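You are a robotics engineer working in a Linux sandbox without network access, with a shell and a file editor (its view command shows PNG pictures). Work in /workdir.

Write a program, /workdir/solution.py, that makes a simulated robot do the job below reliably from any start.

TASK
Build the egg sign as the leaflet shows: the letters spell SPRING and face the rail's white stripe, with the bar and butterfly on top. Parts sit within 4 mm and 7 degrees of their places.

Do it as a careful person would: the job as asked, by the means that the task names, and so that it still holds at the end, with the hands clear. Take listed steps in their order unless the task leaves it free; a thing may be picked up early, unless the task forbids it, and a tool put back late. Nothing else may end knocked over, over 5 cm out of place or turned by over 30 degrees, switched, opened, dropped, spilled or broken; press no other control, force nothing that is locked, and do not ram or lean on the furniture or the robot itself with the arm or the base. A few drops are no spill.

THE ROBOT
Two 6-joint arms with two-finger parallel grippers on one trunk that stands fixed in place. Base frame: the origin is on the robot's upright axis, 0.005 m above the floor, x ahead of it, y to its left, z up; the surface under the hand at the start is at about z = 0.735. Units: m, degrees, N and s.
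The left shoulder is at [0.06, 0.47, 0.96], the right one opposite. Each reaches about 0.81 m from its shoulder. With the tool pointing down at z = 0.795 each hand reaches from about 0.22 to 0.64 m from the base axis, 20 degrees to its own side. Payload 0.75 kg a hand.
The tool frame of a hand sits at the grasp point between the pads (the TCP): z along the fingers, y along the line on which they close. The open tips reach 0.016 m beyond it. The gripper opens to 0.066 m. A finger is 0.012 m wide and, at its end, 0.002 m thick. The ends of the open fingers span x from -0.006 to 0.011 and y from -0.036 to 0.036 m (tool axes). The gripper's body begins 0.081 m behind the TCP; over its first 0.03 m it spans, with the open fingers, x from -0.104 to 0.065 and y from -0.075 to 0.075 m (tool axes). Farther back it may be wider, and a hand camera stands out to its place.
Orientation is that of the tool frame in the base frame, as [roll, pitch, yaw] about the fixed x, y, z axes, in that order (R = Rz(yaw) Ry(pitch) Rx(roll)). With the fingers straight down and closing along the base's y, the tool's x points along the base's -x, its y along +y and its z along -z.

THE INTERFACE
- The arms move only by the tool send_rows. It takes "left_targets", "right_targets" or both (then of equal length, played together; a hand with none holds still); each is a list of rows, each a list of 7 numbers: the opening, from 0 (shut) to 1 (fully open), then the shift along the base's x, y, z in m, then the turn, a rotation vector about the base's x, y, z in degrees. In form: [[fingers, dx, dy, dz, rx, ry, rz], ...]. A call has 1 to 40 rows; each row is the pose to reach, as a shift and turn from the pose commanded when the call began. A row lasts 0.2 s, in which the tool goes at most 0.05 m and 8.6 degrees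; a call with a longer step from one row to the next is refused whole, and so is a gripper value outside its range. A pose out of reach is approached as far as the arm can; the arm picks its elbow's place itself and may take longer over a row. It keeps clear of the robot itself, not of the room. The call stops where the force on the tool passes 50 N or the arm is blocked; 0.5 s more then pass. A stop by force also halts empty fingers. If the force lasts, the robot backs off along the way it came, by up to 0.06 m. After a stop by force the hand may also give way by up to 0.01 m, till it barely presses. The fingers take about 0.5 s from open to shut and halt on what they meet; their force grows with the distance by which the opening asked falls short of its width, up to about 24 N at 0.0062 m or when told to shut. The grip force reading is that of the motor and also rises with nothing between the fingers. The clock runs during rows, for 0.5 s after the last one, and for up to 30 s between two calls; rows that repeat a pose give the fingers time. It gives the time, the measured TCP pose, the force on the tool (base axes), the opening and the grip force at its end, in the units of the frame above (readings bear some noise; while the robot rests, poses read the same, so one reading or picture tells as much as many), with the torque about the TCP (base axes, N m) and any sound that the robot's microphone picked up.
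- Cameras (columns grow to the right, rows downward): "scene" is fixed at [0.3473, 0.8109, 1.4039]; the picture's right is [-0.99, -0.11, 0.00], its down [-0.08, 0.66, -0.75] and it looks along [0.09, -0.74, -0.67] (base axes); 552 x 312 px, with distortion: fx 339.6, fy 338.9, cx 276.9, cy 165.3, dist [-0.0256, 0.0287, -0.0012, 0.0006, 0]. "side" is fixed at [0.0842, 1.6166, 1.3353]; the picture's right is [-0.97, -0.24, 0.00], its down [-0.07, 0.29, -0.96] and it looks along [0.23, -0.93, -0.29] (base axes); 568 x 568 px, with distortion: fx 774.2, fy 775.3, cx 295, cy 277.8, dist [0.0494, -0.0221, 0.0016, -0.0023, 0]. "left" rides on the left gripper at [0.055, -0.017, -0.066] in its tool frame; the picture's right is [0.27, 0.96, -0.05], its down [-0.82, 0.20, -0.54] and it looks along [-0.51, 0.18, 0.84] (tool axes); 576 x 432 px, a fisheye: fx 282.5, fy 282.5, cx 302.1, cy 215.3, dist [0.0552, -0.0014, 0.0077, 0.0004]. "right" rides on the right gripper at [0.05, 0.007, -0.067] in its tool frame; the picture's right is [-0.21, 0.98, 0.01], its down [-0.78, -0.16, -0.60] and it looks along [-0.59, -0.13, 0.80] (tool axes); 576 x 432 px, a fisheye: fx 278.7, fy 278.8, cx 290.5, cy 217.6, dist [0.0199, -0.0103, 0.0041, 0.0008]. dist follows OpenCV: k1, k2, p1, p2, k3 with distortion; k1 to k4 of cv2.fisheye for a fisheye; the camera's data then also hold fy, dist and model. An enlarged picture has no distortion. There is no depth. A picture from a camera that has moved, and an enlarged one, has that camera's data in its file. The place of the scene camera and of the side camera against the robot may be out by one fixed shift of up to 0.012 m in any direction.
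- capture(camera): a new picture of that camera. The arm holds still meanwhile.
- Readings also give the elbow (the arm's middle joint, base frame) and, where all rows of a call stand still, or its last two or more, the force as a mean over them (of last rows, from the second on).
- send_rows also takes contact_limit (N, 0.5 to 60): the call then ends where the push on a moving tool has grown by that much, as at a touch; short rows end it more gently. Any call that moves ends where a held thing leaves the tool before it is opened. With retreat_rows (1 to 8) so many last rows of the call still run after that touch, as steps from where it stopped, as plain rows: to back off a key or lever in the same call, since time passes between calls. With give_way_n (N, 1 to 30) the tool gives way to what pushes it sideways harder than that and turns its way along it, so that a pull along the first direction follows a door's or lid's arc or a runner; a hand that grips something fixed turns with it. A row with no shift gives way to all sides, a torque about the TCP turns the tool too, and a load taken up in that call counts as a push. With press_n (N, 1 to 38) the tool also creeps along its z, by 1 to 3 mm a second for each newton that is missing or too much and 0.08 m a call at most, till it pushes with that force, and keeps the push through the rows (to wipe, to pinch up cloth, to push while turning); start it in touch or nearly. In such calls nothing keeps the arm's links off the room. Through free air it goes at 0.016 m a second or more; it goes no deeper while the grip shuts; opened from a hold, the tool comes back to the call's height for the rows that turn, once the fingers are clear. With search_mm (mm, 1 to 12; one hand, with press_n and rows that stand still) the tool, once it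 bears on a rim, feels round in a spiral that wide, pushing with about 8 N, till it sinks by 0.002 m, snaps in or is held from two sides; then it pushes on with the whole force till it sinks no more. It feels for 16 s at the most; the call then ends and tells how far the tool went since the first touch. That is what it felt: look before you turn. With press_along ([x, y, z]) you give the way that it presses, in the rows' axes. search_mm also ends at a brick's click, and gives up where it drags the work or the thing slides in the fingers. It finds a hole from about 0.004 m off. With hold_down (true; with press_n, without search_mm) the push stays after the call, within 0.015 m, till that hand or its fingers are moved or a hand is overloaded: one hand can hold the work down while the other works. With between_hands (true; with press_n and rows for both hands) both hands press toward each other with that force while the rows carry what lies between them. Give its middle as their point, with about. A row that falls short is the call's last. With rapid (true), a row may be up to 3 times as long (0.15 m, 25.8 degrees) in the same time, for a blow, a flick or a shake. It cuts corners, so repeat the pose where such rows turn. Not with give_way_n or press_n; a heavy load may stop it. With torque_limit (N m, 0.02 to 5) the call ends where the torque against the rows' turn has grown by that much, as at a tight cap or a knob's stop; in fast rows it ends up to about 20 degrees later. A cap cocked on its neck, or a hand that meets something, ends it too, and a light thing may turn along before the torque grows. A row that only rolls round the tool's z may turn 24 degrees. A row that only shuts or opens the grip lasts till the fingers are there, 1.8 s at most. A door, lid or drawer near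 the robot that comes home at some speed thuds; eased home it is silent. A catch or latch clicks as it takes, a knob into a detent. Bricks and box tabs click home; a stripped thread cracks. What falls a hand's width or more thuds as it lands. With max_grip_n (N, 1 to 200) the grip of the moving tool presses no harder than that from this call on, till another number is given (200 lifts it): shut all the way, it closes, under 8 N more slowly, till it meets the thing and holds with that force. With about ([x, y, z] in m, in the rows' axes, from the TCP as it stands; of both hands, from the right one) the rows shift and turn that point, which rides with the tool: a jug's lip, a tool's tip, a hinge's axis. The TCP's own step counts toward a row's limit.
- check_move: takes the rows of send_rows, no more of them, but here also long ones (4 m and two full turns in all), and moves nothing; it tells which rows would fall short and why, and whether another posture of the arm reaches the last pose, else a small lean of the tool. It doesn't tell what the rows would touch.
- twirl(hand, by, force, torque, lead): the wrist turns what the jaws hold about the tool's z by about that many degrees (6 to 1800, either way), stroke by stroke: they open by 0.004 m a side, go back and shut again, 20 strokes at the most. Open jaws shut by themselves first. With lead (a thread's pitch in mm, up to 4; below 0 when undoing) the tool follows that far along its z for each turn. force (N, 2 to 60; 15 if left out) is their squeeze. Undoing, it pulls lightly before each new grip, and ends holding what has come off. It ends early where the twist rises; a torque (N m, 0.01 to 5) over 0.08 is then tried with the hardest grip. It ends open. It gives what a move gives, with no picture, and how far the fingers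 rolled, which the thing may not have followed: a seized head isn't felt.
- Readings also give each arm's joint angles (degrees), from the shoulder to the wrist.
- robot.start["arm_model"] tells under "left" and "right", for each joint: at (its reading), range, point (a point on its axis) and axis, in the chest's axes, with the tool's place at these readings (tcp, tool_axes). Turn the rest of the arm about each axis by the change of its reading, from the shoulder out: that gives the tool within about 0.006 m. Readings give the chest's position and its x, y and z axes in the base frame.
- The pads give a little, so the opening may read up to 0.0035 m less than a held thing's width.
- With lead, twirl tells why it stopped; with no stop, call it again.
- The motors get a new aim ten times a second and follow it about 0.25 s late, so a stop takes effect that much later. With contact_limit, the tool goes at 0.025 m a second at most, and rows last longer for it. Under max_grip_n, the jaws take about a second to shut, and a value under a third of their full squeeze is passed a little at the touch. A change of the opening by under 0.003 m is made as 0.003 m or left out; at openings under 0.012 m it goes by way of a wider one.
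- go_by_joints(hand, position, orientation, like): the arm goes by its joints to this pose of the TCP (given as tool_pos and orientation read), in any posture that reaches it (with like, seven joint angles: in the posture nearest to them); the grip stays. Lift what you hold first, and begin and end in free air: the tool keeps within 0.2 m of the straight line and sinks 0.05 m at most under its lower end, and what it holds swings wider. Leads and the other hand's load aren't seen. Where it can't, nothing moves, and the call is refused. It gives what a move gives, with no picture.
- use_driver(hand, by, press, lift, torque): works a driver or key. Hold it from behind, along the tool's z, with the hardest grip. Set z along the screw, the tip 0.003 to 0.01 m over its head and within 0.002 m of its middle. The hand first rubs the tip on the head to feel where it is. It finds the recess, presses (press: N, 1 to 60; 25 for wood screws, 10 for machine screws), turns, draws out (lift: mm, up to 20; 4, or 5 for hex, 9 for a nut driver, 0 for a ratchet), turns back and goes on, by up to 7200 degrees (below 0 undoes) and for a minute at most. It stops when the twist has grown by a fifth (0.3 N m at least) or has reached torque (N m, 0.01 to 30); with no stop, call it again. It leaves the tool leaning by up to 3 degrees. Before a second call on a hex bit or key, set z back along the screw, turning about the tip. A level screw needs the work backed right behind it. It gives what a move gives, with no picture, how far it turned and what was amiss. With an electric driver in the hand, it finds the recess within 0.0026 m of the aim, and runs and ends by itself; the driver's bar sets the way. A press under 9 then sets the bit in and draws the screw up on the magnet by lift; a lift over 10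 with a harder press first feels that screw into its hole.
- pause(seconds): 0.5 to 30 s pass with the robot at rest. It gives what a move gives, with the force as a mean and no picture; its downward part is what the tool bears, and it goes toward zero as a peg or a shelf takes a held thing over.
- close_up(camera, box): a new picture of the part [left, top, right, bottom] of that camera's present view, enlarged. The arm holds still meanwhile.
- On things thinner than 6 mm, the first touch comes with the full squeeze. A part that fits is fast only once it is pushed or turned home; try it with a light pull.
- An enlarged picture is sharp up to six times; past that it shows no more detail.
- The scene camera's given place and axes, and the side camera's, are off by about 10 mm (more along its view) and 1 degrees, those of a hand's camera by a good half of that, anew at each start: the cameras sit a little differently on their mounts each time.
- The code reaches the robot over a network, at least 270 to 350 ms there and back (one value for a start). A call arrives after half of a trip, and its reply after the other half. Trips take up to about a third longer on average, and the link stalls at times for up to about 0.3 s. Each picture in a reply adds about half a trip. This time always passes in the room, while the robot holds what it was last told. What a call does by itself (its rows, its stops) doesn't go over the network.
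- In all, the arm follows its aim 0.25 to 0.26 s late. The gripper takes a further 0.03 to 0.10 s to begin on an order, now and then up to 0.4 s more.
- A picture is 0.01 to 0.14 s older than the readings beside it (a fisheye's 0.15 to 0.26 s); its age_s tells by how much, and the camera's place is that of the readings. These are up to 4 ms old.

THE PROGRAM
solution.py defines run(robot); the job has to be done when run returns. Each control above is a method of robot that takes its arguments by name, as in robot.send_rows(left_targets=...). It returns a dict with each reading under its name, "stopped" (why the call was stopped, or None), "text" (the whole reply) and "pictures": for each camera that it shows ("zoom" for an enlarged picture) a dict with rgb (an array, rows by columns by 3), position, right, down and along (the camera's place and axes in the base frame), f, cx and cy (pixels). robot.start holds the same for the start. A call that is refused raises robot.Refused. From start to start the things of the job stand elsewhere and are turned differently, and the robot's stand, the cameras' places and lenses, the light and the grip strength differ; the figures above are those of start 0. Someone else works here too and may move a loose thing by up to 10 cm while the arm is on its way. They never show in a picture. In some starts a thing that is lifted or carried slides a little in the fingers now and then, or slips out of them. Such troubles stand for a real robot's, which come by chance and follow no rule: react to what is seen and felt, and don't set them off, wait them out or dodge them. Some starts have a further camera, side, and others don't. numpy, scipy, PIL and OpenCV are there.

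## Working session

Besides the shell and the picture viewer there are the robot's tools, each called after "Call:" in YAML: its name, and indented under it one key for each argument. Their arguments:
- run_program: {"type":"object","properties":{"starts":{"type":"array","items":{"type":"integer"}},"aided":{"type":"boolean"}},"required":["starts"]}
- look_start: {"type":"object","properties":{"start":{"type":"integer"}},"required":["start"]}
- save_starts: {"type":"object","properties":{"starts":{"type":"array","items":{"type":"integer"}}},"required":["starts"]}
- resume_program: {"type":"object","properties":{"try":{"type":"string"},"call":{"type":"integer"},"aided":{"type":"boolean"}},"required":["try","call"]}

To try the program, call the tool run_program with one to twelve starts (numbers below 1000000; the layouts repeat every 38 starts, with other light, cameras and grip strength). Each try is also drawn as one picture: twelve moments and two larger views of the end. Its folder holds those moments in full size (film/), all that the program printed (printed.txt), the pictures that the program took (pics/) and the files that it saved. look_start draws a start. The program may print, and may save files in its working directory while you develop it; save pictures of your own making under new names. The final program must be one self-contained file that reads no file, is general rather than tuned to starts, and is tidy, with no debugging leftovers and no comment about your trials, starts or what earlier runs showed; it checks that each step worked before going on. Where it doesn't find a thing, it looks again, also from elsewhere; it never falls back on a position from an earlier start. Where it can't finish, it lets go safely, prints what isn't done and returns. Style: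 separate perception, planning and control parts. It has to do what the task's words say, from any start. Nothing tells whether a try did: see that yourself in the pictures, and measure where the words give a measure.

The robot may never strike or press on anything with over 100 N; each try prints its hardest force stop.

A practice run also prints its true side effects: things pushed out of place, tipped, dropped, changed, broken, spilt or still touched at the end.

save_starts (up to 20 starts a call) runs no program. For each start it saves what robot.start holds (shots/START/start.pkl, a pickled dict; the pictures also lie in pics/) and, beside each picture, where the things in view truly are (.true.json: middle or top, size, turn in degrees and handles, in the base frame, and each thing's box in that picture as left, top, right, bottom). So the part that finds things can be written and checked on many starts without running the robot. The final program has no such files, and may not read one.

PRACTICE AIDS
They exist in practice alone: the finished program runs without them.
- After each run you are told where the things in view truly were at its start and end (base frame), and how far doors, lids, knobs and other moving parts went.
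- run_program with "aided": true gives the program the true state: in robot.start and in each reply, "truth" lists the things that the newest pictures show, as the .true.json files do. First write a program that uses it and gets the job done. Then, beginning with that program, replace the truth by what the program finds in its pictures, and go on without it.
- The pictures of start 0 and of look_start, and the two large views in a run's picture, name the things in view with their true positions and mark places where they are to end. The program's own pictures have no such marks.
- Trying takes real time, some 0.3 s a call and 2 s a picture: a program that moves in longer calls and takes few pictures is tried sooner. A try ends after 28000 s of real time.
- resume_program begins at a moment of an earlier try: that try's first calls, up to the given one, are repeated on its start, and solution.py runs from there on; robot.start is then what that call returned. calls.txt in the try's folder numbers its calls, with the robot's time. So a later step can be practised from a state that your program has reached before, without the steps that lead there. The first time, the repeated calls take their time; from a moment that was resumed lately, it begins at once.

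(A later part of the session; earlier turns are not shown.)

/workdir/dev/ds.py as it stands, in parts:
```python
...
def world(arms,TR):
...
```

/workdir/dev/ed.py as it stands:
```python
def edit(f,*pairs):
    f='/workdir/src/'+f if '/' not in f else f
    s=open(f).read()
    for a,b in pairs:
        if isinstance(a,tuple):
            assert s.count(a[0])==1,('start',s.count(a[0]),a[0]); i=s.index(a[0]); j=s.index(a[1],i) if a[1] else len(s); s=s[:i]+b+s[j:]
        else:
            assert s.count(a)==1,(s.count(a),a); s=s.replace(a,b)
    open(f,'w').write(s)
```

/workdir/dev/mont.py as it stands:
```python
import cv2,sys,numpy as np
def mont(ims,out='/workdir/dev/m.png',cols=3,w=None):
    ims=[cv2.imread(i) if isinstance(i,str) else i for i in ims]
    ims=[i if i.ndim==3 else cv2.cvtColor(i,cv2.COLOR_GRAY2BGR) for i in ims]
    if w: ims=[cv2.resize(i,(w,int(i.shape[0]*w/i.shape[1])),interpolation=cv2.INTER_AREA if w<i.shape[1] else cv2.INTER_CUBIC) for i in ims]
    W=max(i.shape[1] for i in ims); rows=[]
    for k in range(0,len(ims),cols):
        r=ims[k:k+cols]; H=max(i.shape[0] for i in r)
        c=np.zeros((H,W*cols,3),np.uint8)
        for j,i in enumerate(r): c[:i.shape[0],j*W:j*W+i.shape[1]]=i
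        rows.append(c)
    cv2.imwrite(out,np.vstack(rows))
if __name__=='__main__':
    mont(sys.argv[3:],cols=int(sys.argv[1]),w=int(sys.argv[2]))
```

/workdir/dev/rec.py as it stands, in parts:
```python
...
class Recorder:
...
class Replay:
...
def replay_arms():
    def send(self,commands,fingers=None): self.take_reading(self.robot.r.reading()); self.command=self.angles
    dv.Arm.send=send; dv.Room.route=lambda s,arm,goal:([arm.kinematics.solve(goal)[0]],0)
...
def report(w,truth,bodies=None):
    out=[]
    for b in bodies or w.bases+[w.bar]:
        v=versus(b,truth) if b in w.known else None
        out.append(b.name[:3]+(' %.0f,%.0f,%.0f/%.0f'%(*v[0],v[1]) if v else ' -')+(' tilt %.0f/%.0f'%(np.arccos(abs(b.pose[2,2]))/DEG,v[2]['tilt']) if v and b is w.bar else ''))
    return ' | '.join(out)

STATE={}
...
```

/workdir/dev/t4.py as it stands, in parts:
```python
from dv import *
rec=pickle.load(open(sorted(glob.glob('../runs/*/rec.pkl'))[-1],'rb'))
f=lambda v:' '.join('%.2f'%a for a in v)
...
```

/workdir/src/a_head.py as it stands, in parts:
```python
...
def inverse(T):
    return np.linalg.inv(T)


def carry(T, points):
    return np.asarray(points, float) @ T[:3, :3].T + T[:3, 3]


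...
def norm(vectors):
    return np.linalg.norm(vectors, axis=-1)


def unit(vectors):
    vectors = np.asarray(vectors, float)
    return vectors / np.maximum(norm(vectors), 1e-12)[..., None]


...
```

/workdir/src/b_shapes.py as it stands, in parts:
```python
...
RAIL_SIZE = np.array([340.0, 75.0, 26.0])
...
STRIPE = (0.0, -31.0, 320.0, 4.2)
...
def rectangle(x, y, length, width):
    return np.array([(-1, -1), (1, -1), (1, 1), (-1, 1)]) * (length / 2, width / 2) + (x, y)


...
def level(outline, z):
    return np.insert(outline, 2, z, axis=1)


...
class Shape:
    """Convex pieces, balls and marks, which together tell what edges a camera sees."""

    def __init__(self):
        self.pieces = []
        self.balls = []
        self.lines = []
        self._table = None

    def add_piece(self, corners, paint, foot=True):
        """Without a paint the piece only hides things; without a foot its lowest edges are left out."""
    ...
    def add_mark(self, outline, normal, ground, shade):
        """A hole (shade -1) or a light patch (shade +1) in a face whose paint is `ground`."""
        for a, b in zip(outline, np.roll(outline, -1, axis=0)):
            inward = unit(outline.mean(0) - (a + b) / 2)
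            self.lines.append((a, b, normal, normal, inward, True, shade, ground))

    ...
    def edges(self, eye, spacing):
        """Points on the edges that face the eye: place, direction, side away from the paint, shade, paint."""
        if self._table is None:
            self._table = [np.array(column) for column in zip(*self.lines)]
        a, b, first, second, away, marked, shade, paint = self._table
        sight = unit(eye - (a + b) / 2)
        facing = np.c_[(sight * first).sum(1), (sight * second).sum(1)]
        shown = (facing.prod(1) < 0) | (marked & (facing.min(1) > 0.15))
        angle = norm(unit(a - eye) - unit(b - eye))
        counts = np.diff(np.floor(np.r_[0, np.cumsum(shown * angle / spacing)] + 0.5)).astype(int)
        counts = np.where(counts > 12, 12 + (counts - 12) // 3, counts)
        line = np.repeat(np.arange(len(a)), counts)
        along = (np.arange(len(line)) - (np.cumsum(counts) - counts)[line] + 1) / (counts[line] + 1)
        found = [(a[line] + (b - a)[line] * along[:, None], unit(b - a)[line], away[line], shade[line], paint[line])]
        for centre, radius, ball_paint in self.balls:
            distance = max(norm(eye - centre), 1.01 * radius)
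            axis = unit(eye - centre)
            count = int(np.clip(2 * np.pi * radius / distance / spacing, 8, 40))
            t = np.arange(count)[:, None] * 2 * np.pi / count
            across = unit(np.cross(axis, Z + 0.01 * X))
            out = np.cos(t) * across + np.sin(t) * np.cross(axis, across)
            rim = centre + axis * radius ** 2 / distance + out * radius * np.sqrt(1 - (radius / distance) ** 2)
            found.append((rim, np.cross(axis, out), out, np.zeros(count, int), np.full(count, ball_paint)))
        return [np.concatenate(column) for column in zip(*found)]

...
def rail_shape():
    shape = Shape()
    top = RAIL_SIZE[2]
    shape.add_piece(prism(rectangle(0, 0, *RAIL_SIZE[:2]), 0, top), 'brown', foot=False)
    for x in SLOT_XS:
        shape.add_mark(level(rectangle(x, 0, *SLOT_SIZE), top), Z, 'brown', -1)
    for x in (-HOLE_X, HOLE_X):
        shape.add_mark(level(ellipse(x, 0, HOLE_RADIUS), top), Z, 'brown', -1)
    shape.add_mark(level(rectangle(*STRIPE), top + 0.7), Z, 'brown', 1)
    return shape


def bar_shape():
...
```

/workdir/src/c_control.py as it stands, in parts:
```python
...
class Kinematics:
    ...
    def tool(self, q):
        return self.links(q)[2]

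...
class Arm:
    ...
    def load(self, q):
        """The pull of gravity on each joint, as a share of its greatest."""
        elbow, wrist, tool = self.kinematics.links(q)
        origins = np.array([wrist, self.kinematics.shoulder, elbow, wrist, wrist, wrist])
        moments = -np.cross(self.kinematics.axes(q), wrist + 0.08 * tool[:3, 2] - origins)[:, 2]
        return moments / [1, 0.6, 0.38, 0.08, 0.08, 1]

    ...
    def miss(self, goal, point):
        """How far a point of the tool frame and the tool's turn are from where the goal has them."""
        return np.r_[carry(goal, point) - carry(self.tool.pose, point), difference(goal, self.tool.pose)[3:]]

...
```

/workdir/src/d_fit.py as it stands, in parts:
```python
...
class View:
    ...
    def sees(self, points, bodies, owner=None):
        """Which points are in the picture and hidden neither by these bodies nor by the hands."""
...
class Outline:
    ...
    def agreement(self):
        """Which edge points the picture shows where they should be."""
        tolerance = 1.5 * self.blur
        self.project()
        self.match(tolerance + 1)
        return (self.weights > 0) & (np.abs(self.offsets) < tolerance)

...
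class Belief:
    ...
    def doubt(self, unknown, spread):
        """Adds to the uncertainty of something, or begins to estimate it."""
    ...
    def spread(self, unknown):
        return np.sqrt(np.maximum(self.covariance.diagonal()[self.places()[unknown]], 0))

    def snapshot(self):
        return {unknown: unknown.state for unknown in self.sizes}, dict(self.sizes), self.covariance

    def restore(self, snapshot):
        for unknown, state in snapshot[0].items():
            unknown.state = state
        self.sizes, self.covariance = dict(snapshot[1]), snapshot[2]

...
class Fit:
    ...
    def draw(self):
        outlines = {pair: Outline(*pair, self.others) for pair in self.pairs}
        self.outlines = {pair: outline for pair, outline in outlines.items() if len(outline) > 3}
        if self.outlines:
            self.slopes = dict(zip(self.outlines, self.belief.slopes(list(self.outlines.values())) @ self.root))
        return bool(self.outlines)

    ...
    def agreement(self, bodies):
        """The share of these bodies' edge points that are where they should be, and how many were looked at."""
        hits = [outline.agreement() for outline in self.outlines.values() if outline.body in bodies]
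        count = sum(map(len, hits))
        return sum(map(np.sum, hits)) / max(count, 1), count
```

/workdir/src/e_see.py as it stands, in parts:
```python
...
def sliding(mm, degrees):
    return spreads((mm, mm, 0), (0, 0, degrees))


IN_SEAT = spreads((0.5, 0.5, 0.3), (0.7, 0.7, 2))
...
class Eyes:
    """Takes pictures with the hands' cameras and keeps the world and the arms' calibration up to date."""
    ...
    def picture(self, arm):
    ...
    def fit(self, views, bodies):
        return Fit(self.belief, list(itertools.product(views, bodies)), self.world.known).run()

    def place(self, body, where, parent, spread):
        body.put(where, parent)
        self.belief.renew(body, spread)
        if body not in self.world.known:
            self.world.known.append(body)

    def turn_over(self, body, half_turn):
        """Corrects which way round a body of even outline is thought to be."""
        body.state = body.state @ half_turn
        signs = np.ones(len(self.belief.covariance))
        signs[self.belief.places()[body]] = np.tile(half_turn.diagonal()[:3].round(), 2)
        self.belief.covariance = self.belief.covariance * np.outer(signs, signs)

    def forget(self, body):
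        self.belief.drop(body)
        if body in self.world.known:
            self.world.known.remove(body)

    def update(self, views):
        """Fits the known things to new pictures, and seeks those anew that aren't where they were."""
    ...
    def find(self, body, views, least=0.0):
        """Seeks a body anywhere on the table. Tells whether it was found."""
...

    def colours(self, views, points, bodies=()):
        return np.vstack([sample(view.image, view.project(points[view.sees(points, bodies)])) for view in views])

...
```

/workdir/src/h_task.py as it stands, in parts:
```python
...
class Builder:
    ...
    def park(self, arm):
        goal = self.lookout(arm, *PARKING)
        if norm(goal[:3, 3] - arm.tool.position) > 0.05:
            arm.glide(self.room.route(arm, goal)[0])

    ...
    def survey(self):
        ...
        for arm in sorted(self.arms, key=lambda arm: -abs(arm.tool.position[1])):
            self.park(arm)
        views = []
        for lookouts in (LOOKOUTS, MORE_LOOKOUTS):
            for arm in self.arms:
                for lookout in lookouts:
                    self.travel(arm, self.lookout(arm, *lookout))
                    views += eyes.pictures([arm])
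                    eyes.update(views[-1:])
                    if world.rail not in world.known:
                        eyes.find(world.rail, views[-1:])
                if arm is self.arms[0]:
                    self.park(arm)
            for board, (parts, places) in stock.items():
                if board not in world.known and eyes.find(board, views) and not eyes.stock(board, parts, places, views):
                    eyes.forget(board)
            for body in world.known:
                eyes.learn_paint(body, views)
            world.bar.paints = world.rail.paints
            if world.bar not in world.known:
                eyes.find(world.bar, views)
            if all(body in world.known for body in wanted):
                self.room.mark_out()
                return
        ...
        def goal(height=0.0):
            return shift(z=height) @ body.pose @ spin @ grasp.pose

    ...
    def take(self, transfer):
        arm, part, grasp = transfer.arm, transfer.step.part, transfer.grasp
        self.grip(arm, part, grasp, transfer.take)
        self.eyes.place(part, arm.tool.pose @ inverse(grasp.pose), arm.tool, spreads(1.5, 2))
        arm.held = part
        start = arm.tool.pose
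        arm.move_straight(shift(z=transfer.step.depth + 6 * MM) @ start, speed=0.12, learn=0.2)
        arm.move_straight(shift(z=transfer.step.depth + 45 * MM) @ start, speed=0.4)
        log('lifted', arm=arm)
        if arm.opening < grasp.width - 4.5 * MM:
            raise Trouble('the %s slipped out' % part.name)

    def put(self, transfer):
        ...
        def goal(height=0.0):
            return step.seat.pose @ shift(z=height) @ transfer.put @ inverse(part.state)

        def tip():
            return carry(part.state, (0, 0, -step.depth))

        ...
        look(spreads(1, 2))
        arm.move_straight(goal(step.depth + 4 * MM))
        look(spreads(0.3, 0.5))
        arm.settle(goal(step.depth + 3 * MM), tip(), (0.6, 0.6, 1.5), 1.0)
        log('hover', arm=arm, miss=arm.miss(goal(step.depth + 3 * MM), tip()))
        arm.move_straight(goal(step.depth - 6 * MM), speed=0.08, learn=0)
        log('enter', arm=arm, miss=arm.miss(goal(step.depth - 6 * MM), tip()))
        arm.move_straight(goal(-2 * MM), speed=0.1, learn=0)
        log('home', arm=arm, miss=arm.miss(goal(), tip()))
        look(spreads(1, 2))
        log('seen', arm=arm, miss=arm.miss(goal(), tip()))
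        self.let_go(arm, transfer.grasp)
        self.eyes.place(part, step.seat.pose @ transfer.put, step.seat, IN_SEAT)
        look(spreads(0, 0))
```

View /workdir/dev/m.png

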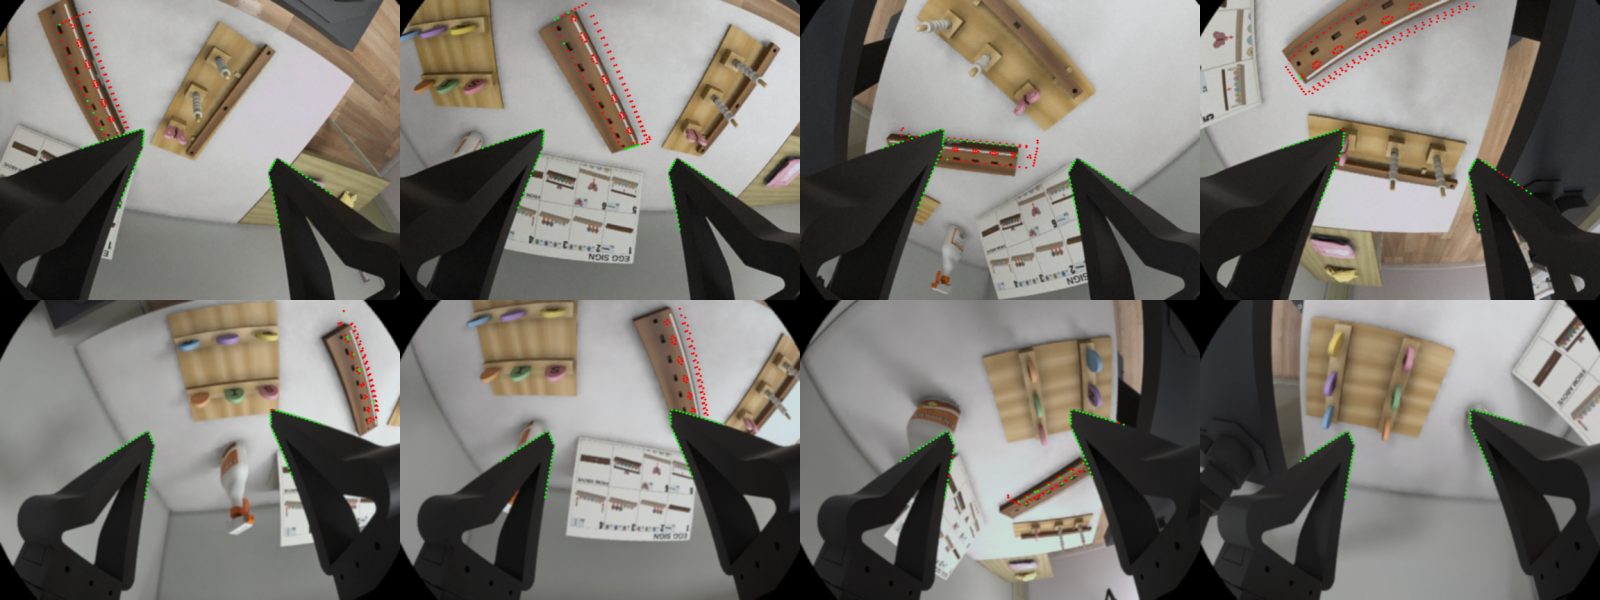

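```bash
cd /workdir && export OMP_NUM_THREADS=1 && cd dev && cat > t9.py <<'E'
from rec import *
replay_arms(); r=Recorder(Replay(sys.argv[1]+'/rec.pkl')); STATE['r']=r; b=Builder(r); w=b.world; e=b.eyes
ims=[]
for arm in b.arms:
  for k in range(4):
    arm.send(None); v=e.picture(arm); lost=e.update([v])
    if w.rail not in w.known: e.find(w.rail,[v])
    print(report(w,r.truth,[w.rail]),bool(lost),w.scale.state,'%.3f'%w.height,(arm.errors.state[:6]/DEG).round(1),(e.belief.spread(arm.errors)[:6]/DEG).round(1)); ims.append(draw(v,w.known+v.covers[:2]))
mont(ims[:4],cols=2,w=576)
E
python t9.py ../runs/012_start0; python -c "
import pickle
L=pickle.load(open('../runs/012_start0/rec.pkl','rb'))
for n,k,o in L[:14]: print(n,len(list(k.values())[0]) if k else '',o.get('clock'),[p.get('age_s') for p in o['pictures'].values()],o.get('left_tool_pos'),[p['position'] for c,p in o['pictures'].items() if c=='left'])"
```

```text
rai -36,-18,-2/-5 False [1.069] 0.733 [-0.  -0.   0.   3.8  0.4  0.4] [1.3 0.9 0.9 1.8 1.5 3.9]
rai -27,-37,-12/-9 False [1.135] 0.722 [ 1.2 -0.8 -0.9  3.8  0.5  4.9] [1.2 0.8 0.9 0.7 1.3 0.8]
rai -34,-27,-15/-8 False [1.132] 0.719 [ 1.1 -1.1 -0.7  3.8  1.7  4. ] [1.2 0.8 0.8 0.3 0.9 0.7]
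rai -7,-2,-15/-9 False [1.132] 0.719 [ 1.1 -1.  -0.7  3.8  1.7  4.1] [1.2 0.7 0.8 0.3 0.9 0.6]
rai -7,-2,-15/-9 True [1.132] 0.719 [-0. -0. -0. -0. -0. -0.] [1.3 1.  1.  4.  2.  4. ]
rai 3,13,-16/-7 False [1.123] 0.718 [-0.3 -0.5 -0.2  1.   0.6  6.6] [1.2 0.8 0.9 1.2 1.3 1.5]
rai 3,13,-16/-7 True [1.123] 0.718 [-0.3 -0.5 -0.2  1.   0.6  6.6] [1.2 0.8 0.9 1.2 1.3 1.5]
rai 3,13,-16/-7 False [1.123] 0.718 [-0.3 -0.5 -0.2  1.   0.6  6.6] [1.2 0.8 0.9 1.2 1.4 1.5]
start  0.0 [0.128, 0.223, 0.199, 0.138] [0.3094, 0.1725, 1.0831] [array([0.2552, 0.1559, 1.1495])]
send_rows 14 3.6 [] [0.2577, 0.4606, 1.1208] []
send_rows 16 7.7 [] [0.2576, 0.4606, 1.1208] []
send_rows 10 10.5 [] [0.3026, 0.2988, 1.1321] []
capture 4 None [0.214] None [array([0.2434, 0.2821, 1.1946])]
send_rows 11 16.0 [] [0.3212, 0.0888, 1.1059] []
capture 4 None [0.218] None [array([0.2559, 0.0929, 1.1647])]
send_rows 18 21.0 [] [0.477, 0.396, 1.0821] []
capture 4 None [0.221] None [array([0.4512, 0.4588, 1.1366])]
send_rows 22 26.8 [] [0.4219, 0.1676, 1.0569] []
send_rows 5 28.7 [] [0.4109, 0.1492, 1.0554] []
capture 4 None [0.222] None [array([0.4103, 0.0929, 1.1224])]
send_rows 17 34.3 [] [0.2617, 0.4408, 1.098] []
send_rows 10 37.1 [] [0.2617, 0.4408, 1.098] []
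```

View /workdir/dev/m.png

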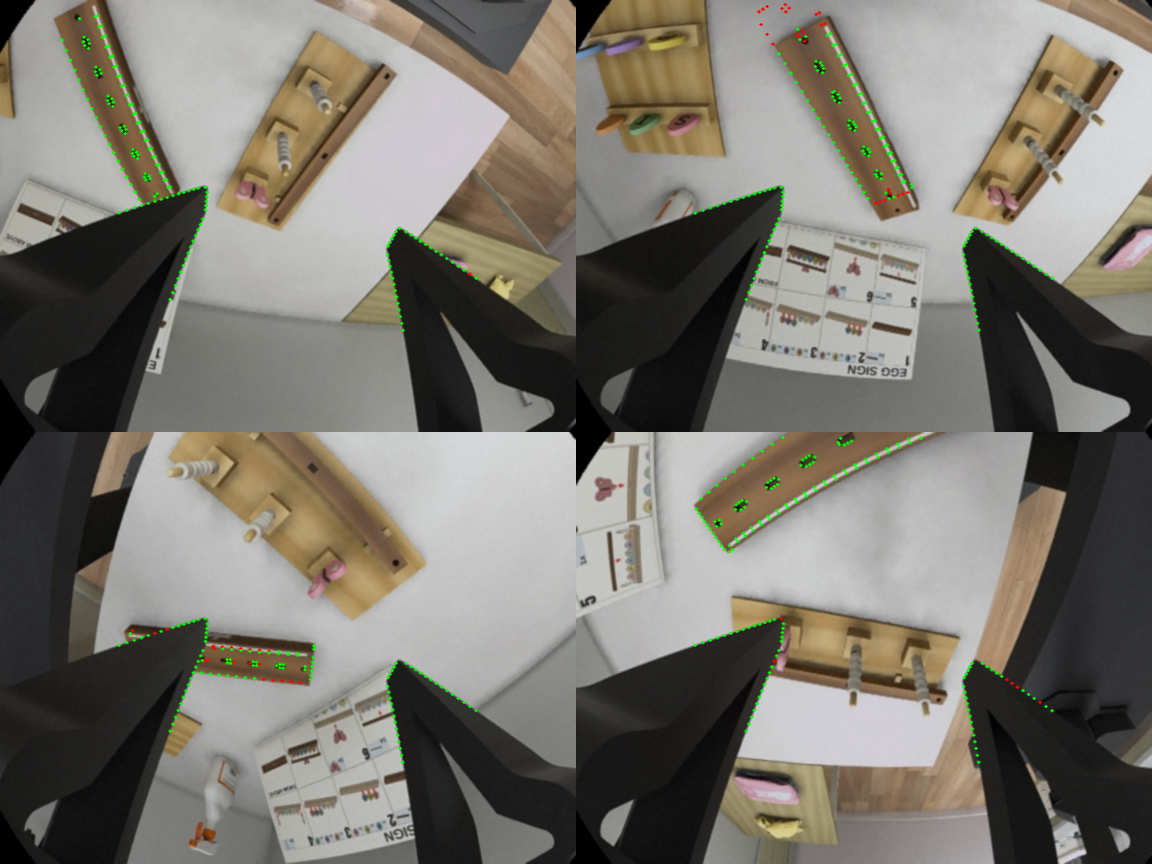

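```bash
cd /workdir && export OMP_NUM_THREADS=1 && python - <<'E'
import sys; sys.path.insert(0,'dev')
from ed import edit
edit('e_see.py',("    def colours(self, views, points, bodies=()):",'''    def calibrate(self, views):
        """Finds the rail in a view that shows all of it, then fits the arms' errors until the other views agree."""
        rail = self.world.rail

        def completeness(view):
            return view.sees(carry(rail.drawing, box(np.linspace(-165, 165, 12), (-25, 25), [RAIL_SIZE[2]])), []).mean()

        before, best, fewest = self.belief.snapshot(), None, len(views) // 2
        for seed in views:
            if self.find(rail, [seed], 0.85) and completeness(seed) > 0.9:
                left = sorted((view for view in views if view is not seed), key=completeness, reverse=True)
                for view in left * 2:
                    state = self.belief.snapshot()
                    if view in left and self.fit([view], [rail]).agreement([rail])[0] > 0.82:
                        left.remove(view)
                    else:
                        self.belief.restore(state)
                misfits = sum(completeness(view) > 0.4 for view in left)
                if misfits < fewest:
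                    best, fewest = self.belief.snapshot(), misfits
            self.belief.restore(before)
            if fewest == 0:
                break
        if best is None:
            self.forget(rail)
        else:
            self.belief.restore(best)
        return best is not None

    def colours(self, views, points, bodies=()):'''))
edit('h_task.py',("""                    eyes.update(views[-1:])
                    if world.rail not in world.known:
                        eyes.find(world.rail, views[-1:])
                if arm is self.arms[0]:
                    self.park(arm)
""","""                if arm is self.arms[0]:
                    self.park(arm)
            if not eyes.calibrate(views):
                continue
"""))
E
cd dev; cat > t9.py <<'E'
from rec import *
replay_arms(); op=dv.Eyes.picture; oa=dv.Fit.agreement
def pic(s,arm): v=op(s,arm); V.append(v); return v
dv.Eyes.picture=pic
def ag(s,bodies): x=oa(s,bodies); print(bodies[0].name[:1]+'%.0f'%(100*x[0]),end=' '); return x
dv.Fit.agreement=ag
for f in sys.argv[1:]:
    r=Recorder(Replay('../runs/'+f+'/rec.pkl')); STATE['r']=r; b=Builder(r); w=b.world; V=[]; t=time.time()
    try: b.survey()
    except Exception as e: print(repr(e))
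    print('\n',f,report(w,r.truth),w.scale.state,'%.3f'%w.height,'%.0fs'%(time.time()-t))
mont([draw(v,w.known+v.covers[:2]) for v in V[:8]],cols=4,w=400)
E
python t9.py 011_start33 011_start79 012_start0
```

```text
r72 r53 r26 r30 r76 r60 r65 r36 r59 r35 r27 r10 r56 r20 r60 r54 r54 r55 r90 r59 r71 r42 r96 r65 r62 r59 r81 r42 r60 r71 r95 r95 r0 r74 r80 r60 r69 r0 r37 r26 r26 r19 r32 r30 r26 r25 KeyError('left')

 011_start33 rai - | let - | spi - | bar - [1.] 0.735 14s
r68 r100 r51 r87 r96 r73 r95 r85 r100 r100 r83 r100 l97 l99 s97 s96 b92 b93 b90 b0 b89 b77 b47 b48 
 011_start79 rai 0,5,-0/1 | let 3,5,0/1 | spi -2,3,0/0 | bar -5,2,1/1 tilt 7/180 [1.018] 0.734 9s
r64 r100 r12 r11 r55 r50 r27 r23 r73 r100 r48 r76 r58 r85 r87 r30 r54 r35 r0 r52 r30 r54 r35 r0 r44 r45 r24 r33 r24 r27 r29 r25 r40 r33 r45 r98 r39 r29 r49 r62 r50 r53 r49 r89 r37 r81 r53 r24 r55 r55 r10 r16 r47 r36 r21 r17 r25 r18 r36 r45 r13 r22 r18 r21 r64 r100 r12 r10 r54 r50 r27 r23 r73 r100 r47 r76 r59 r100 r100 r79 r63 r100 r69 r100 r100 r100 r100 r86 r0 r56 r0 r51 r30 r32 r60 r0 r56 r0 r44 r46 r24 r33 r22 r27 r28 r25 r42 r35 r45 r99 r39 r29 r49 r62 r50 r53 r52 r90 r28 r80 r56 r24 r56 r55 r11 r17 r47 r36 r21 r17 r25 r18 r36 r45 r13 r22 r18 r21 r65 r46 r36 r100 r18 r25 r57 r42 r73 r100 r58 r89 r14 r27 r14 r22 r77 r100 r24 r18 r21 r17 r39 r33 r15 r21 r16 r21 r44 r41 r41 r71 r29 r18 r23 r9 r32 r31 r27 r13 r22 r15 r23 r18 r37 r28 r34 r18 l78 l78 l45 l46 s88 s86 b73 b63 b68 b68 b52 b51 b44 b40 
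 012_start0 rai 15,20,-2/3 | let 5,7,-2/0 | spi -3,22,-2/3 | bar -4,27,-9/2 tilt 86/0 [1.071] 0.733 58s
```

```bash
cd /workdir/dev && export OMP_NUM_THREADS=1 && cat > t10.py <<'E'
from rec import *
replay_arms(); ims=[]
for f in sys.argv[1:]:
  r=Recorder(Replay('../runs/'+f+'/rec.pkl')); STATE['r']=r; b=Builder(r); w=b.world; e=b.eyes; V=[]
  for arm in b.arms:
    for k in range(4): arm.send(None); V.append(e.picture(arm))
  s0=e.belief.snapshot()
  for i,v in enumerate(V):
    e.belief.restore(s0); ok=e.find(w.rail,[v]); row=[]
    ims.append(draw(v,[w.rail] if ok else []))
    if not ok: continue
    s1=e.belief.snapshot()
    for u in V: e.belief.restore(s1); row.append('%3.0f/%-3d'%tuple(np.array(e.fit([u],[w.rail]).agreement([w.rail]))*[100,1]))
    print(i,*row)
mont(ims,cols=4,w=400)
E
python t10.py 011_start33 012_start0
```

```text
0  71/112  74/132  76/98   97/75   60/81   87/76   79/73    0/0  
1  71/113  71/134  71/98   96/76   61/80   91/79   77/79    0/0  
5  71/113  81/134  77/97   99/76   62/81   90/77   92/77    0/0  
6  71/113  81/135  42/85   96/77   60/82   95/77   94/78    0/4  
0 100/95   77/123 100/65  100/94   63/79   84/87   56/80    0/0  
1  85/88  100/119 100/64  100/96   61/79   87/79   58/79    0/0  
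3  87/89   97/128  98/64  100/114  58/76   69/61   71/78    0/0  
5  90/84   64/124 100/57   98/96   57/77   91/78   63/78    0/0  
```

View /workdir/dev/m.png

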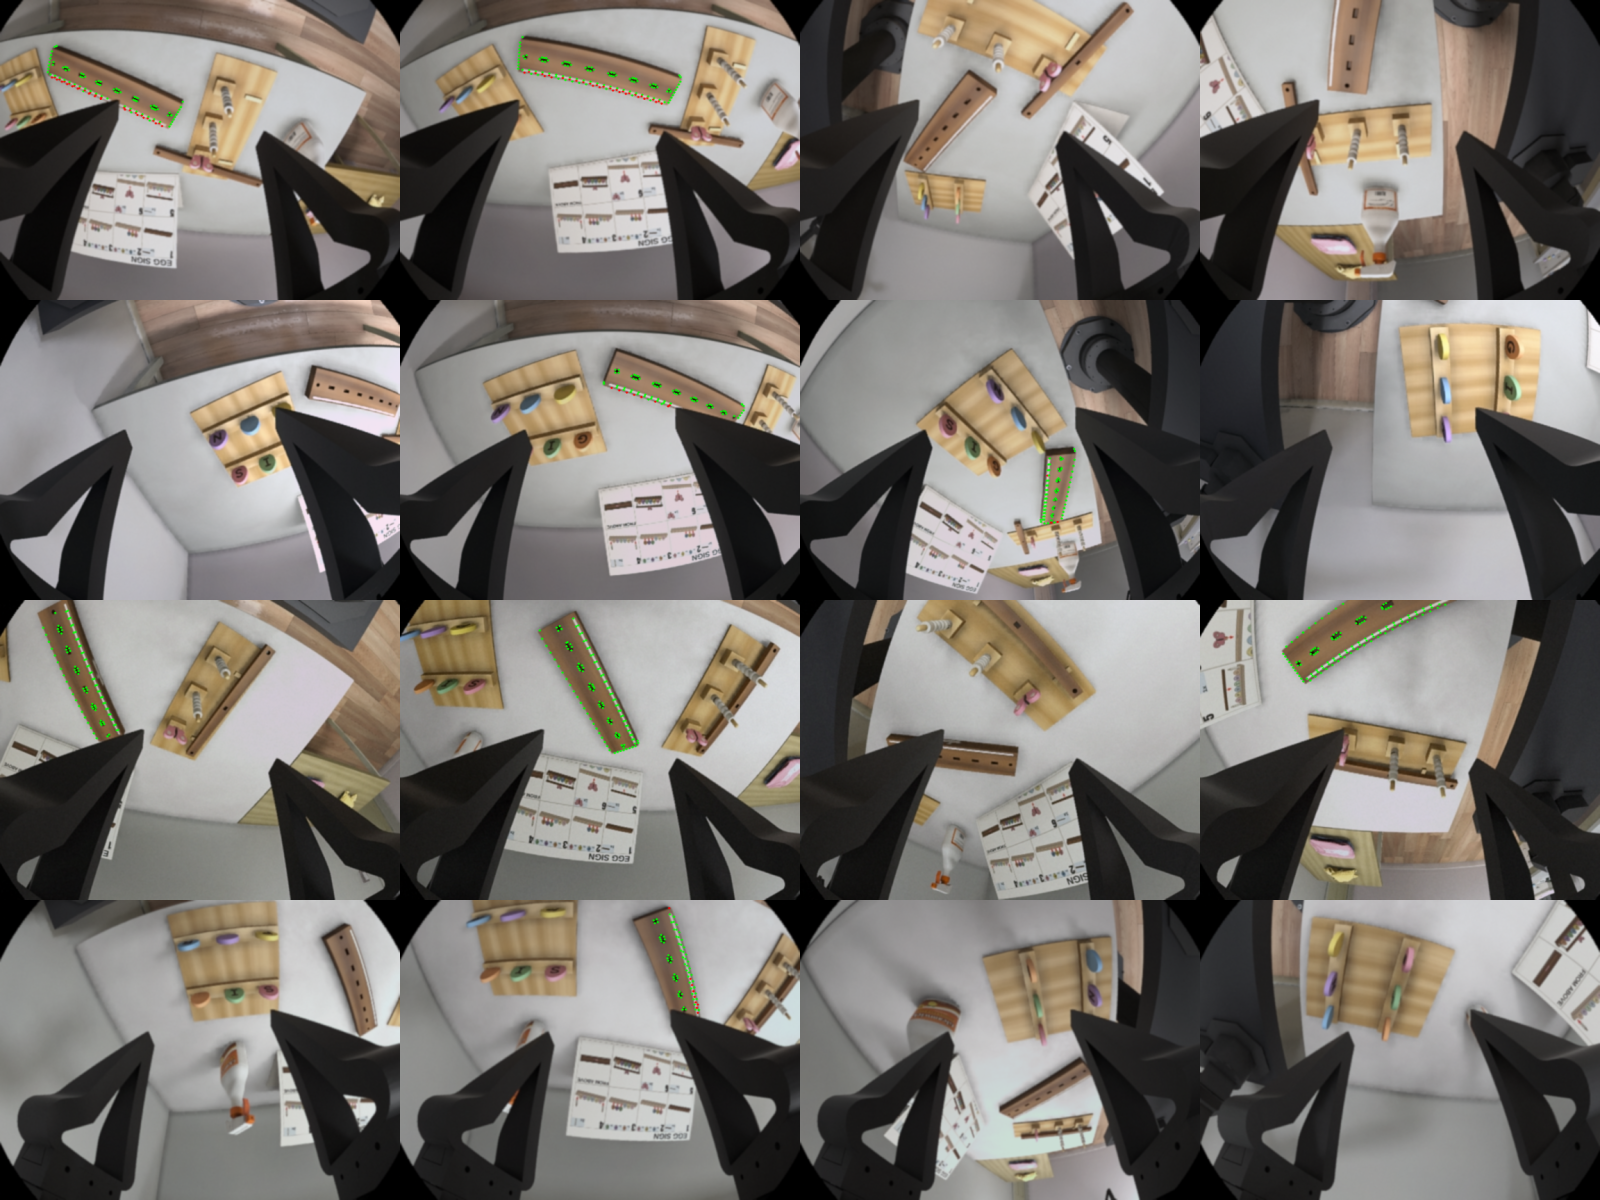

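```bash
cd /workdir && export OMP_NUM_THREADS=1 && python - <<'E'
import sys; sys.path.insert(0,'dev')
from ed import edit
edit('b_shapes.py',("""        self.lines = []
        self._table = None
""","""        self.lines = []
        self.margins = lambda middles: np.full(len(middles), np.inf)
        self._table = None
"""),('''    """Convex pieces, balls and marks, which together tell what edges a camera sees."""''','''    """Convex pieces, balls and marks, which together tell what edges a camera sees.
    `margins` tells how wide the paint is beside each edge; from afar a narrow strip blurs away."""'''),
("""        angle = norm(unit(a - eye) - unit(b - eye))
""","""        shown &= self.margins((a + b) / 2) * (np.abs(facing.max(1)) + 1e-9) > 0.8 * spacing * norm(eye - (a + b) / 2)
        angle = norm(unit(a - eye) - unit(b - eye))
"""),
("""    shape.add_mark(level(rectangle(*STRIPE), top + 0.7), Z, 'brown', 1)
""","""    shape.add_mark(level(rectangle(*STRIPE), top + 0.7), Z, 'brown', 1)
    strip = (RAIL_SIZE[1] - STRIPE[3]) / 2 + STRIPE[1]
    shape.margins = lambda middles: np.where(middles[:, 1] < STRIPE[1] - 1, strip, np.inf)
"""))
E
cd dev; python t10.py 011_start33 012_start0 011_start79;  python t9.py 011_start33 011_start79 012_start0
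```

```text
0 100/79  100/90   95/60  100/53  100/48  100/59   90/60    0/0  
1 100/79  100/90   97/61  100/54  100/48  100/58   90/61    0/0  
2  83/76   52/81   97/61   69/61   84/31   53/36   78/54    0/0  
4  65/57  100/91   62/53  100/53  100/47  100/56   87/60    0/0  
5 100/79  100/91   79/56  100/53  100/46  100/57   90/62    0/0  
6  68/74   51/87   65/51  100/53  100/46  100/57   92/62    0/0  
0 100/74   74/102 100/50  100/74  100/44   87/53   96/48    0/0  
1  83/72  100/96  100/49  100/74  100/44  100/48   94/48    0/0  
3  88/69   90/105  94/50  100/73  100/42  100/46   93/46    0/0  
4  87/70   99/106 100/50  100/73  100/44  100/46   94/48    0/0  
5  84/70   97/104  85/33   97/76  100/45  100/45   89/47    0/0  
0 100/85   98/115  96/53  100/39  100/50  100/103  94/62    0/0  
1 100/85  100/115  98/53  100/39   92/39  100/103  95/61    0/0  
2 100/85   99/116  96/54  100/38  100/51  100/103  93/61    0/0  
4 100/85   65/118  98/53  100/40  100/51  100/104  97/61    0/0  
5 100/85  100/115  96/53  100/38  100/51  100/104  94/62    0/0  
6  82/79   99/116  51/47    7/15   83/58   71/105  80/64    0/25 
r100 r69 r39 r33 r100 r97 r90 r100 r98 r100 r0 r0 l94 l96 s93 s91 b88 b87 b76 b68 b54 b56 b41 b39 
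 011_start33 rai 6,-4,1/0 | let 5,-4,0/0 | spi 10,-4,0/-1 | bar 8,-6,2/0 tilt 2/0 [1.071] 0.734 10s
r75 r100 r54 r83 r98 r100 r95 r98 r100 r100 r100 l97 l99 s97 s96 b92 b91 b92 b0 b88 b79 b47 b48 
 011_start79 rai 0,5,-0/1 | let 3,5,0/1 | spi -2,3,0/0 | bar -5,2,1/1 tilt 7/180 [1.017] 0.734 9s
r75 r100 r13 r18 r73 r61 r36 r26 r87 r100 r51 r74 r94 r100 r98 r100 r100 r100 r0 r0 l93 l96 s85 s84 b79 b72 b70 b70 b55 b51 b45 b45 
 012_start0 rai -2,4,-6/0 | let 1,2,-6/0 | spi -7,8,-6/1 | bar -7,14,-12/-0 tilt 89/0 [1.07] 0.729 12s
```

```bash
cd /workdir && export OMP_NUM_THREADS=1 && python - <<'E'
import sys; sys.path.insert(0,'dev')
from ed import edit
edit('e_see.py',("    def turn_over(self, body, half_turn):",'''    def jostle(self, body):
        """Allows for a touch, which may have shifted the body and what it stands on."""
        while body.carrier is not None:
            self.belief.doubt(body, IN_SEAT)
            body = body.carrier
        self.belief.doubt(body, sliding(1.5, 0.7))

    def turn_over(self, body, half_turn):'''))
edit('h_task.py',("""        self.eyes.place(part, arm.tool.pose @ inverse(grasp.pose)""","""        self.eyes.jostle(part)
        self.eyes.place(part, arm.tool.pose @ inverse(grasp.pose)"""),
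("""        log('home', arm=arm, miss=arm.miss(goal(), tip()))
""","""        log('home', arm=arm, miss=arm.miss(goal(), tip()))
        self.eyes.jostle(step.seat.body)
"""))
E
```

```text
(no output)
```

Call:
run_program:
  starts: [0]
  aided: true

```text
start 0: the program ran to its end; ended at 417 s after 219 calls; force stops 0; side effects: the hand isn't clear of sg spindle1; picture: runs/013_start0/film.png
truly, at the start (base frame, m): slotted sign rail middle [0.473, 0.08, 0.749], turned -149.0 degrees; top bar middle [0.44, 0.433, 0.759], turned 170.0 degrees; wooden butterfly middle [0.534, 0.336, 0.788], turned -99.0 degrees; beaded spindle middle [0.334, 0.367, 0.815], turned -84.0 degrees; beaded spindle middle [0.429, 0.352, 0.815], turned 118.0 degrees; letter egg middle [0.447, -0.198, 0.783], turned -91.0 degrees; letter egg middle [0.319, -0.195, 0.783], turned -96.0 degrees; letter egg middle [0.316, -0.352, 0.783], turned -91.0 degrees; letter egg middle [0.445, -0.277, 0.783], turned -91.0 degrees; letter egg middle [0.317, -0.274, 0.783], turned 89.0 degrees; letter egg middle [0.443, -0.356, 0.783], turned 89.0 degrees; letter board middle [0.392, -0.276, 0.748], turned -91.0 degrees; spindle board middle [0.456, 0.386, 0.751], turned -99.0 degrees; spray bottle middle [0.668, -0.303, 0.87], turned -35.0 degrees
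truly, at the end (base frame, m): slotted sign rail middle [0.376, 0.027, 0.749], turned -130.0 degrees; top bar middle [0.439, 0.433, 0.759], turned 170.0 degrees; wooden butterfly middle [0.533, 0.336, 0.788], turned -99.0 degrees; beaded spindle middle [0.334, 0.368, 0.815], turned -85.0 degrees; beaded spindle middle [0.492, 0.149, 0.831], turned 87.0 degrees; letter egg middle [0.465, 0.09, 0.767], turned 151.0 degrees; letter egg middle [0.425, 0.094, 0.799], turned -131.0 degrees; letter egg middle [0.392, 0.047, 0.785], turned -130.0 degrees; letter egg middle [0.444, -0.277, 0.783], turned -91.0 degrees; letter egg middle [0.317, -0.274, 0.783], turned 89.0 degrees; letter egg middle [0.442, -0.355, 0.783], turned 89.0 degrees; egg sign leaflet middle [0.811, 0.034, 0.868], turned -99.0 degrees; spindle board middle [0.455, 0.386, 0.751], turned -99.0 degrees; spray bottle middle [0.668, -0.303, 0.87], turned -35.0 degrees; letter board middle [0.391, -0.275, 0.748], turned -91.0 degrees
411 75
```

```bash
cd /workdir && cat $(ls -d runs/* | tail -1)/log.txt
```

```text
#21 rai -2,4,-6/0 | let 0,2,-5/0 | spi -6,7,-5/0 | bar -5,13,-11/-1 tilt 90/0
#24 egg -1,2,-1/0 | egg -1,0,-1/3 | egg -0,-1,-1/0 | egg -0,1,-1/0 | egg 0,-0,-1/1 | egg 1,2,-1/0 n=6
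#37 grip -0.4,-0.5,-1.3/0.3,0.1,-0.3 op41.0 F-1,3,1
#38 shut op35.6 F-4,2,1 width=0.03563
#39 slid -2.9,-6.4,1.0/-0.0,-0.1,-0.3 op35.6 F3,-1,-2
#45 rail -3.4,-8.2,0.1/-0.0,0.0,0.7
#45 rai -3,5,-2/0 | let -1,1,-2/0 | spi -4,7,-2/0 | bar -7,13,-9/-1 tilt 90/0
#45 == egg S side=right cost=1.125
#48 look lost=['spindle board']
#51 look lost=['spindle board']
#58 grip -1.3,-0.1,0.1/-0.1,0.5,-0.1 op24.8 F0,0,1
#61 shut op8.6 F2,1,0 width=0.008534
#63 lifted op8.6 F-0,0,-2
#69 look lost=['spindle board']
#74 look lost=['spindle board']
#78 hover 0.2,0.5,1.4/-0.0,0.4,-0.2 op8.6 F-1,-1,1
#79 enter 0.7,-1.7,-6.2/-0.8,-0.2,0.6 op8.6 F-3,-3,2
#80 home -4.0,-6.5,-15.5/-1.2,1.1,-0.5 op8.6 F-0,-1,5
#84 look lost=['spindle board']
#84 seen -4.4,-7.2,-15.4/-1.4,1.0,-0.5 op8.6 F-0,-1,5
#91 look lost=['rail', 'spindle board']
#91 rai -3,4,-2/0 | egg 12,24,-2/-2
#91 == egg P side=right cost=0.1975
#94 look lost=['spindle board']
#100 grip 0.2,1.4,0.2/0.2,0.2,-0.1 op24.5 F1,-0,1
#103 shut op8.6 F1,-0,0 width=0.008534
#105 lifted op8.6 F-1,1,-2
#120 hover 0.3,0.4,0.7/0.2,0.7,0.1 op8.6 F-3,-4,-0
#121 enter 1.0,-5.8,-6.9/-1.0,0.1,-0.3 op8.6 F-3,-3,4
#122 home -1.2,-8.9,-15.7/-1.9,0.7,-0.3 op8.6 F-3,-3,11
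#126 seen -0.9,-9.2,-15.9/-2.0,0.3,-0.2 op8.6 F-3,-3,11
#133 look lost=['rail', 'spindle board']
#133 rai -2,3,-2/0 | egg -4,-6,-16/1
#133 == egg R side=right cost=0.04938
#139 look lost=['spindle board']
#142 grip -0.4,1.0,-0.7/0.6,-0.2,-0.1 op24.5 F-0,0,2
#143 shut op8.6 F0,0,2 width=0.008534
#145 lifted op8.6 F-0,0,-2
#156 look lost=['rail']
#162 hover 0.7,0.2,-0.5/0.6,0.0,-0.0 op8.6 F-3,-4,0
#163 enter 0.2,0.9,2.8/0.2,-0.0,-0.1 op8.6 F1,1,1
#164 home -0.9,0.0,-0.1/-0.4,0.1,0.1 op8.6 F-0,-0,10
#168 look lost=['rail']
#168 seen -1.2,0.2,-0.5/-0.1,0.3,1.1 op8.6 F-0,-0,10
#175 rai -2,2,-2/0 | egg -1,1,-2/-0
#175 == spindle 1 side=left cost=0
#178 look lost=['rail']
#181 look lost=['rail']
#185 grip 0.3,1.3,0.0/-0.2,0.2,0.8 op32.8 F0,0,0
#187 shut op15.8 F0,-1,2 width=0.01707
#189 lifted op15.8 F0,0,-2
#195 look lost=['rail', 'letter board', 'spindle board']
#200 look lost=['rail', 'letter board', 'spindle board']
#206 hover 0.2,-0.3,0.7/-0.5,-0.1,-0.1 op15.8 F3,-2,-2
#207 enter -3.1,3.9,-6.3/0.6,0.4,-0.1 op15.8 F-0,-0,1
#208 home -10.1,6.4,-20.4/1.7,1.9,0.1 op15.8 F-0,-1,14
#212 look lost=['rail', 'letter board', 'spindle board']
#212 seen -7.4,4.0,-20.7/0.3,0.4,-0.4 op15.8 F-0,-1,14
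#219 look lost=['rail', 'letter board', 'spindle board']
#219 rai -2,2,-3/0 | spi -11,8,-24/0
```

```bash
cd /workdir/dev && export OMP_NUM_THREADS=1 && ls ../runs/013_start0/pics | grep png | tr '\n' ' ' | cut -c1-900; python mont.py 4 400 ../runs/013_start0/pics/{071,072,073,074,081,082,083,084,123,124,125,126}_*.png
```

```text
000_left.png 000_right.png 000_scene.png 000_side.png 005_left.png 008_left.png 010_left.png 015_left.png 019_right.png 022_right.png 024_right.png 029_right.png 032_right.png 033_zoom.png 038_left.png 041_left.png 042_zoom.png 060_left.png 064_right.png 066_right.png 067_zoom.png 086_left.png 087_zoom.png 088_right.png 089_zoom.png 092_left.png 093_zoom.png 094_right.png 095_zoom.png 103_left.png 104_zoom.png 105_right.png 106_zoom.png 111_left.png 112_zoom.png 113_right.png 114_zoom.png 118_right.png 120_right.png 121_zoom.png 134_left.png 135_zoom.png 136_right.png 137_zoom.png 139_left.png 140_zoom.png 142_right.png 143_zoom.png 151_left.png 152_zoom.png 153_right.png 154_zoom.png 158_left.png 159_zoom.png 160_right.png 161_zoom.png 165_right.png 167_right.png 168_zoom.png 178_left.png 179_zoom.png 180_right.png 181_zoom.png 184_left.png 185_zoom.png 186_right.png 187_zoom.png 197_le[ WARN:0@0.012] global loadsave.cpp:275 findDecoder imread_('../runs/013_start0/pics/071_*.png'): can't open/read file: check file path/integrity
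[ WARN:0@0.012] global loadsave.cpp:275 findDecoder imread_('../runs/013_start0/pics/072_*.png'): can't open/read file: check file path/integrity
[ WARN:0@0.012] global loadsave.cpp:275 findDecoder imread_('../runs/013_start0/pics/073_*.png'): can't open/read file: check file path/integrity
[ WARN:0@0.012] global loadsave.cpp:275 findDecoder imread_('../runs/013_start0/pics/074_*.png'): can't open/read file: check file path/integrity
[ WARN:0@0.012] global loadsave.cpp:275 findDecoder imread_('../runs/013_start0/pics/081_*.png'): can't open/read file: check file path/integrity
[ WARN:0@0.012] global loadsave.cpp:275 findDecoder imread_('../runs/013_start0/pics/082_*.png'): can't open/read file: check file path/integrity
[ WARN:0@0.012] global loadsave.cpp:275 findDecoder imread_('../runs/013_start0/pics/083_*.png'): can't open/read file: check file path/integrity
[ WARN:0@0.012] global loadsave.cpp:275 findDecoder imread_('../runs/013_start0/pics/084_*.png'): can't open/read file: check file path/integrity
[ WARN:0@0.012] global loadsave.cpp:275 findDecoder imread_('../runs/013_start0/pics/123_*.png'): can't open/read file: check file path/integrity
[ WARN:0@0.012] global loadsave.cpp:275 findDecoder imread_('../runs/013_start0/pics/124_*.png'): can't open/read file: check file path/integrity
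[ WARN:0@0.012] global loadsave.cpp:275 findDecoder imread_('../runs/013_start0/pics/125_*.png'): can't open/read file: check file path/integrity
[ WARN:0@0.012] global loadsave.cpp:275 findDecoder imread_('../runs/013_start0/pics/126_*.png'): can't open/read file: check file path/integrity
Traceback (most recent call last):
  File "/workdir/dev/mont.py", line 14, in <module>
    mont(sys.argv[3:],cols=int(sys.argv[1]),w=int(sys.argv[2]))
    ~~~~^^^^^^^^^^^^^^^^^^^^^^^^^^^^^^^^^^^^^^^^^^^^^^^^^^^^^^^
  File "/workdir/dev/mont.py", line 4, in mont
    ims=[i if i.ndim==3 else cv2.cvtColor(i,cv2.COLOR_GRAY2BGR) for i in ims]
              ^^^^^^
AttributeError: 'NoneType' object has no attribute 'ndim'
```

View /workdir/dev/m.png

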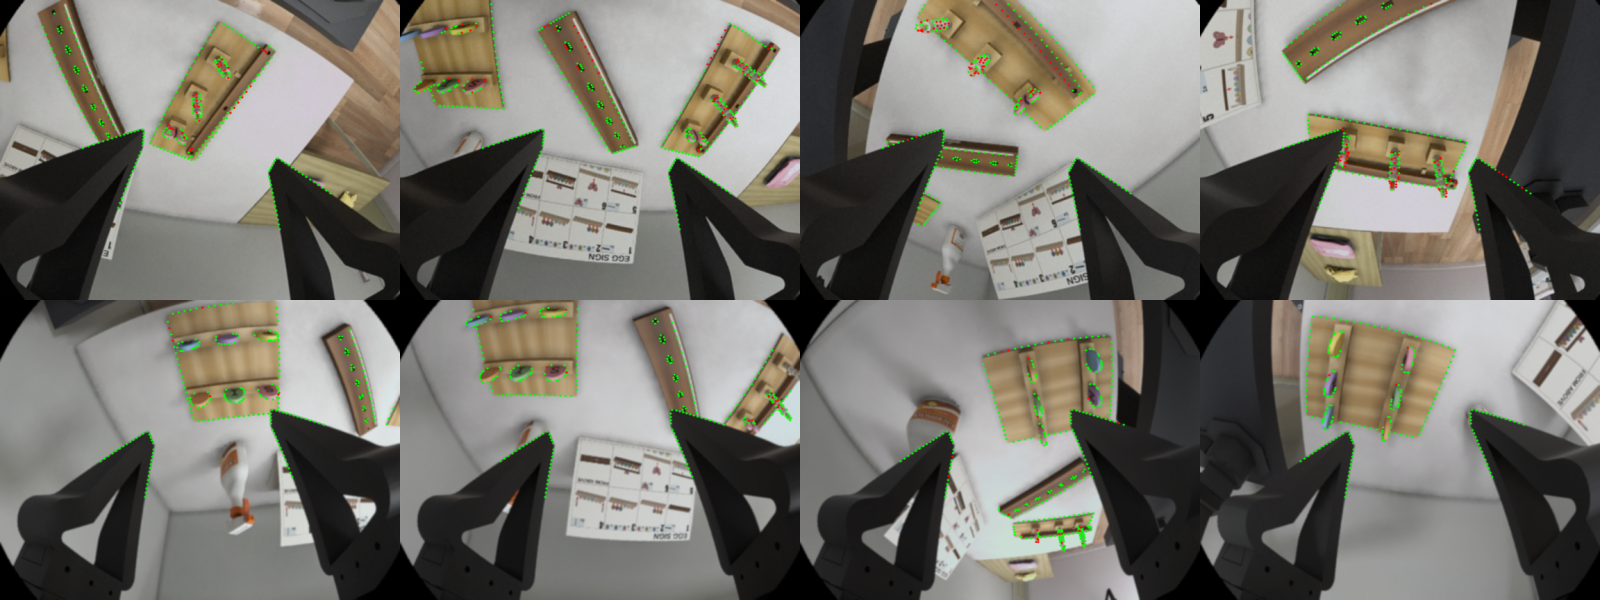

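```bash
cd /workdir/dev && export OMP_NUM_THREADS=1 && python mont.py 4 400 ../runs/013_start0/pics/{092,093,094,095,103,104,105,106,139,140,142,143}_*.png; sed -n 84,106p ../runs/013_start0/calls.txt | cut -c1-110
```

```text
84 185.5 s close_up
85 189.8 s send_rows
86 191.4 s send_rows
87 194.0 s send_rows
88 194.3 s capture
89 194.8 s close_up
90 195.3 s capture
91 195.8 s close_up
92 203.3 s send_rows
93 204.7 s send_rows
94 205.1 s capture
95 208.7 s send_rows
96 209.0 s capture
97 209.5 s close_up
98 211.6 s send_rows
99 214.0 s send_rows
100 216.3 s send_rows
101 217.9 s send_rows
102 219.5 s send_rows
103 221.2 s send_rows
104 224.2 s send_rows
105 226.5 s send_rows
106 228.7 s send_rows
```

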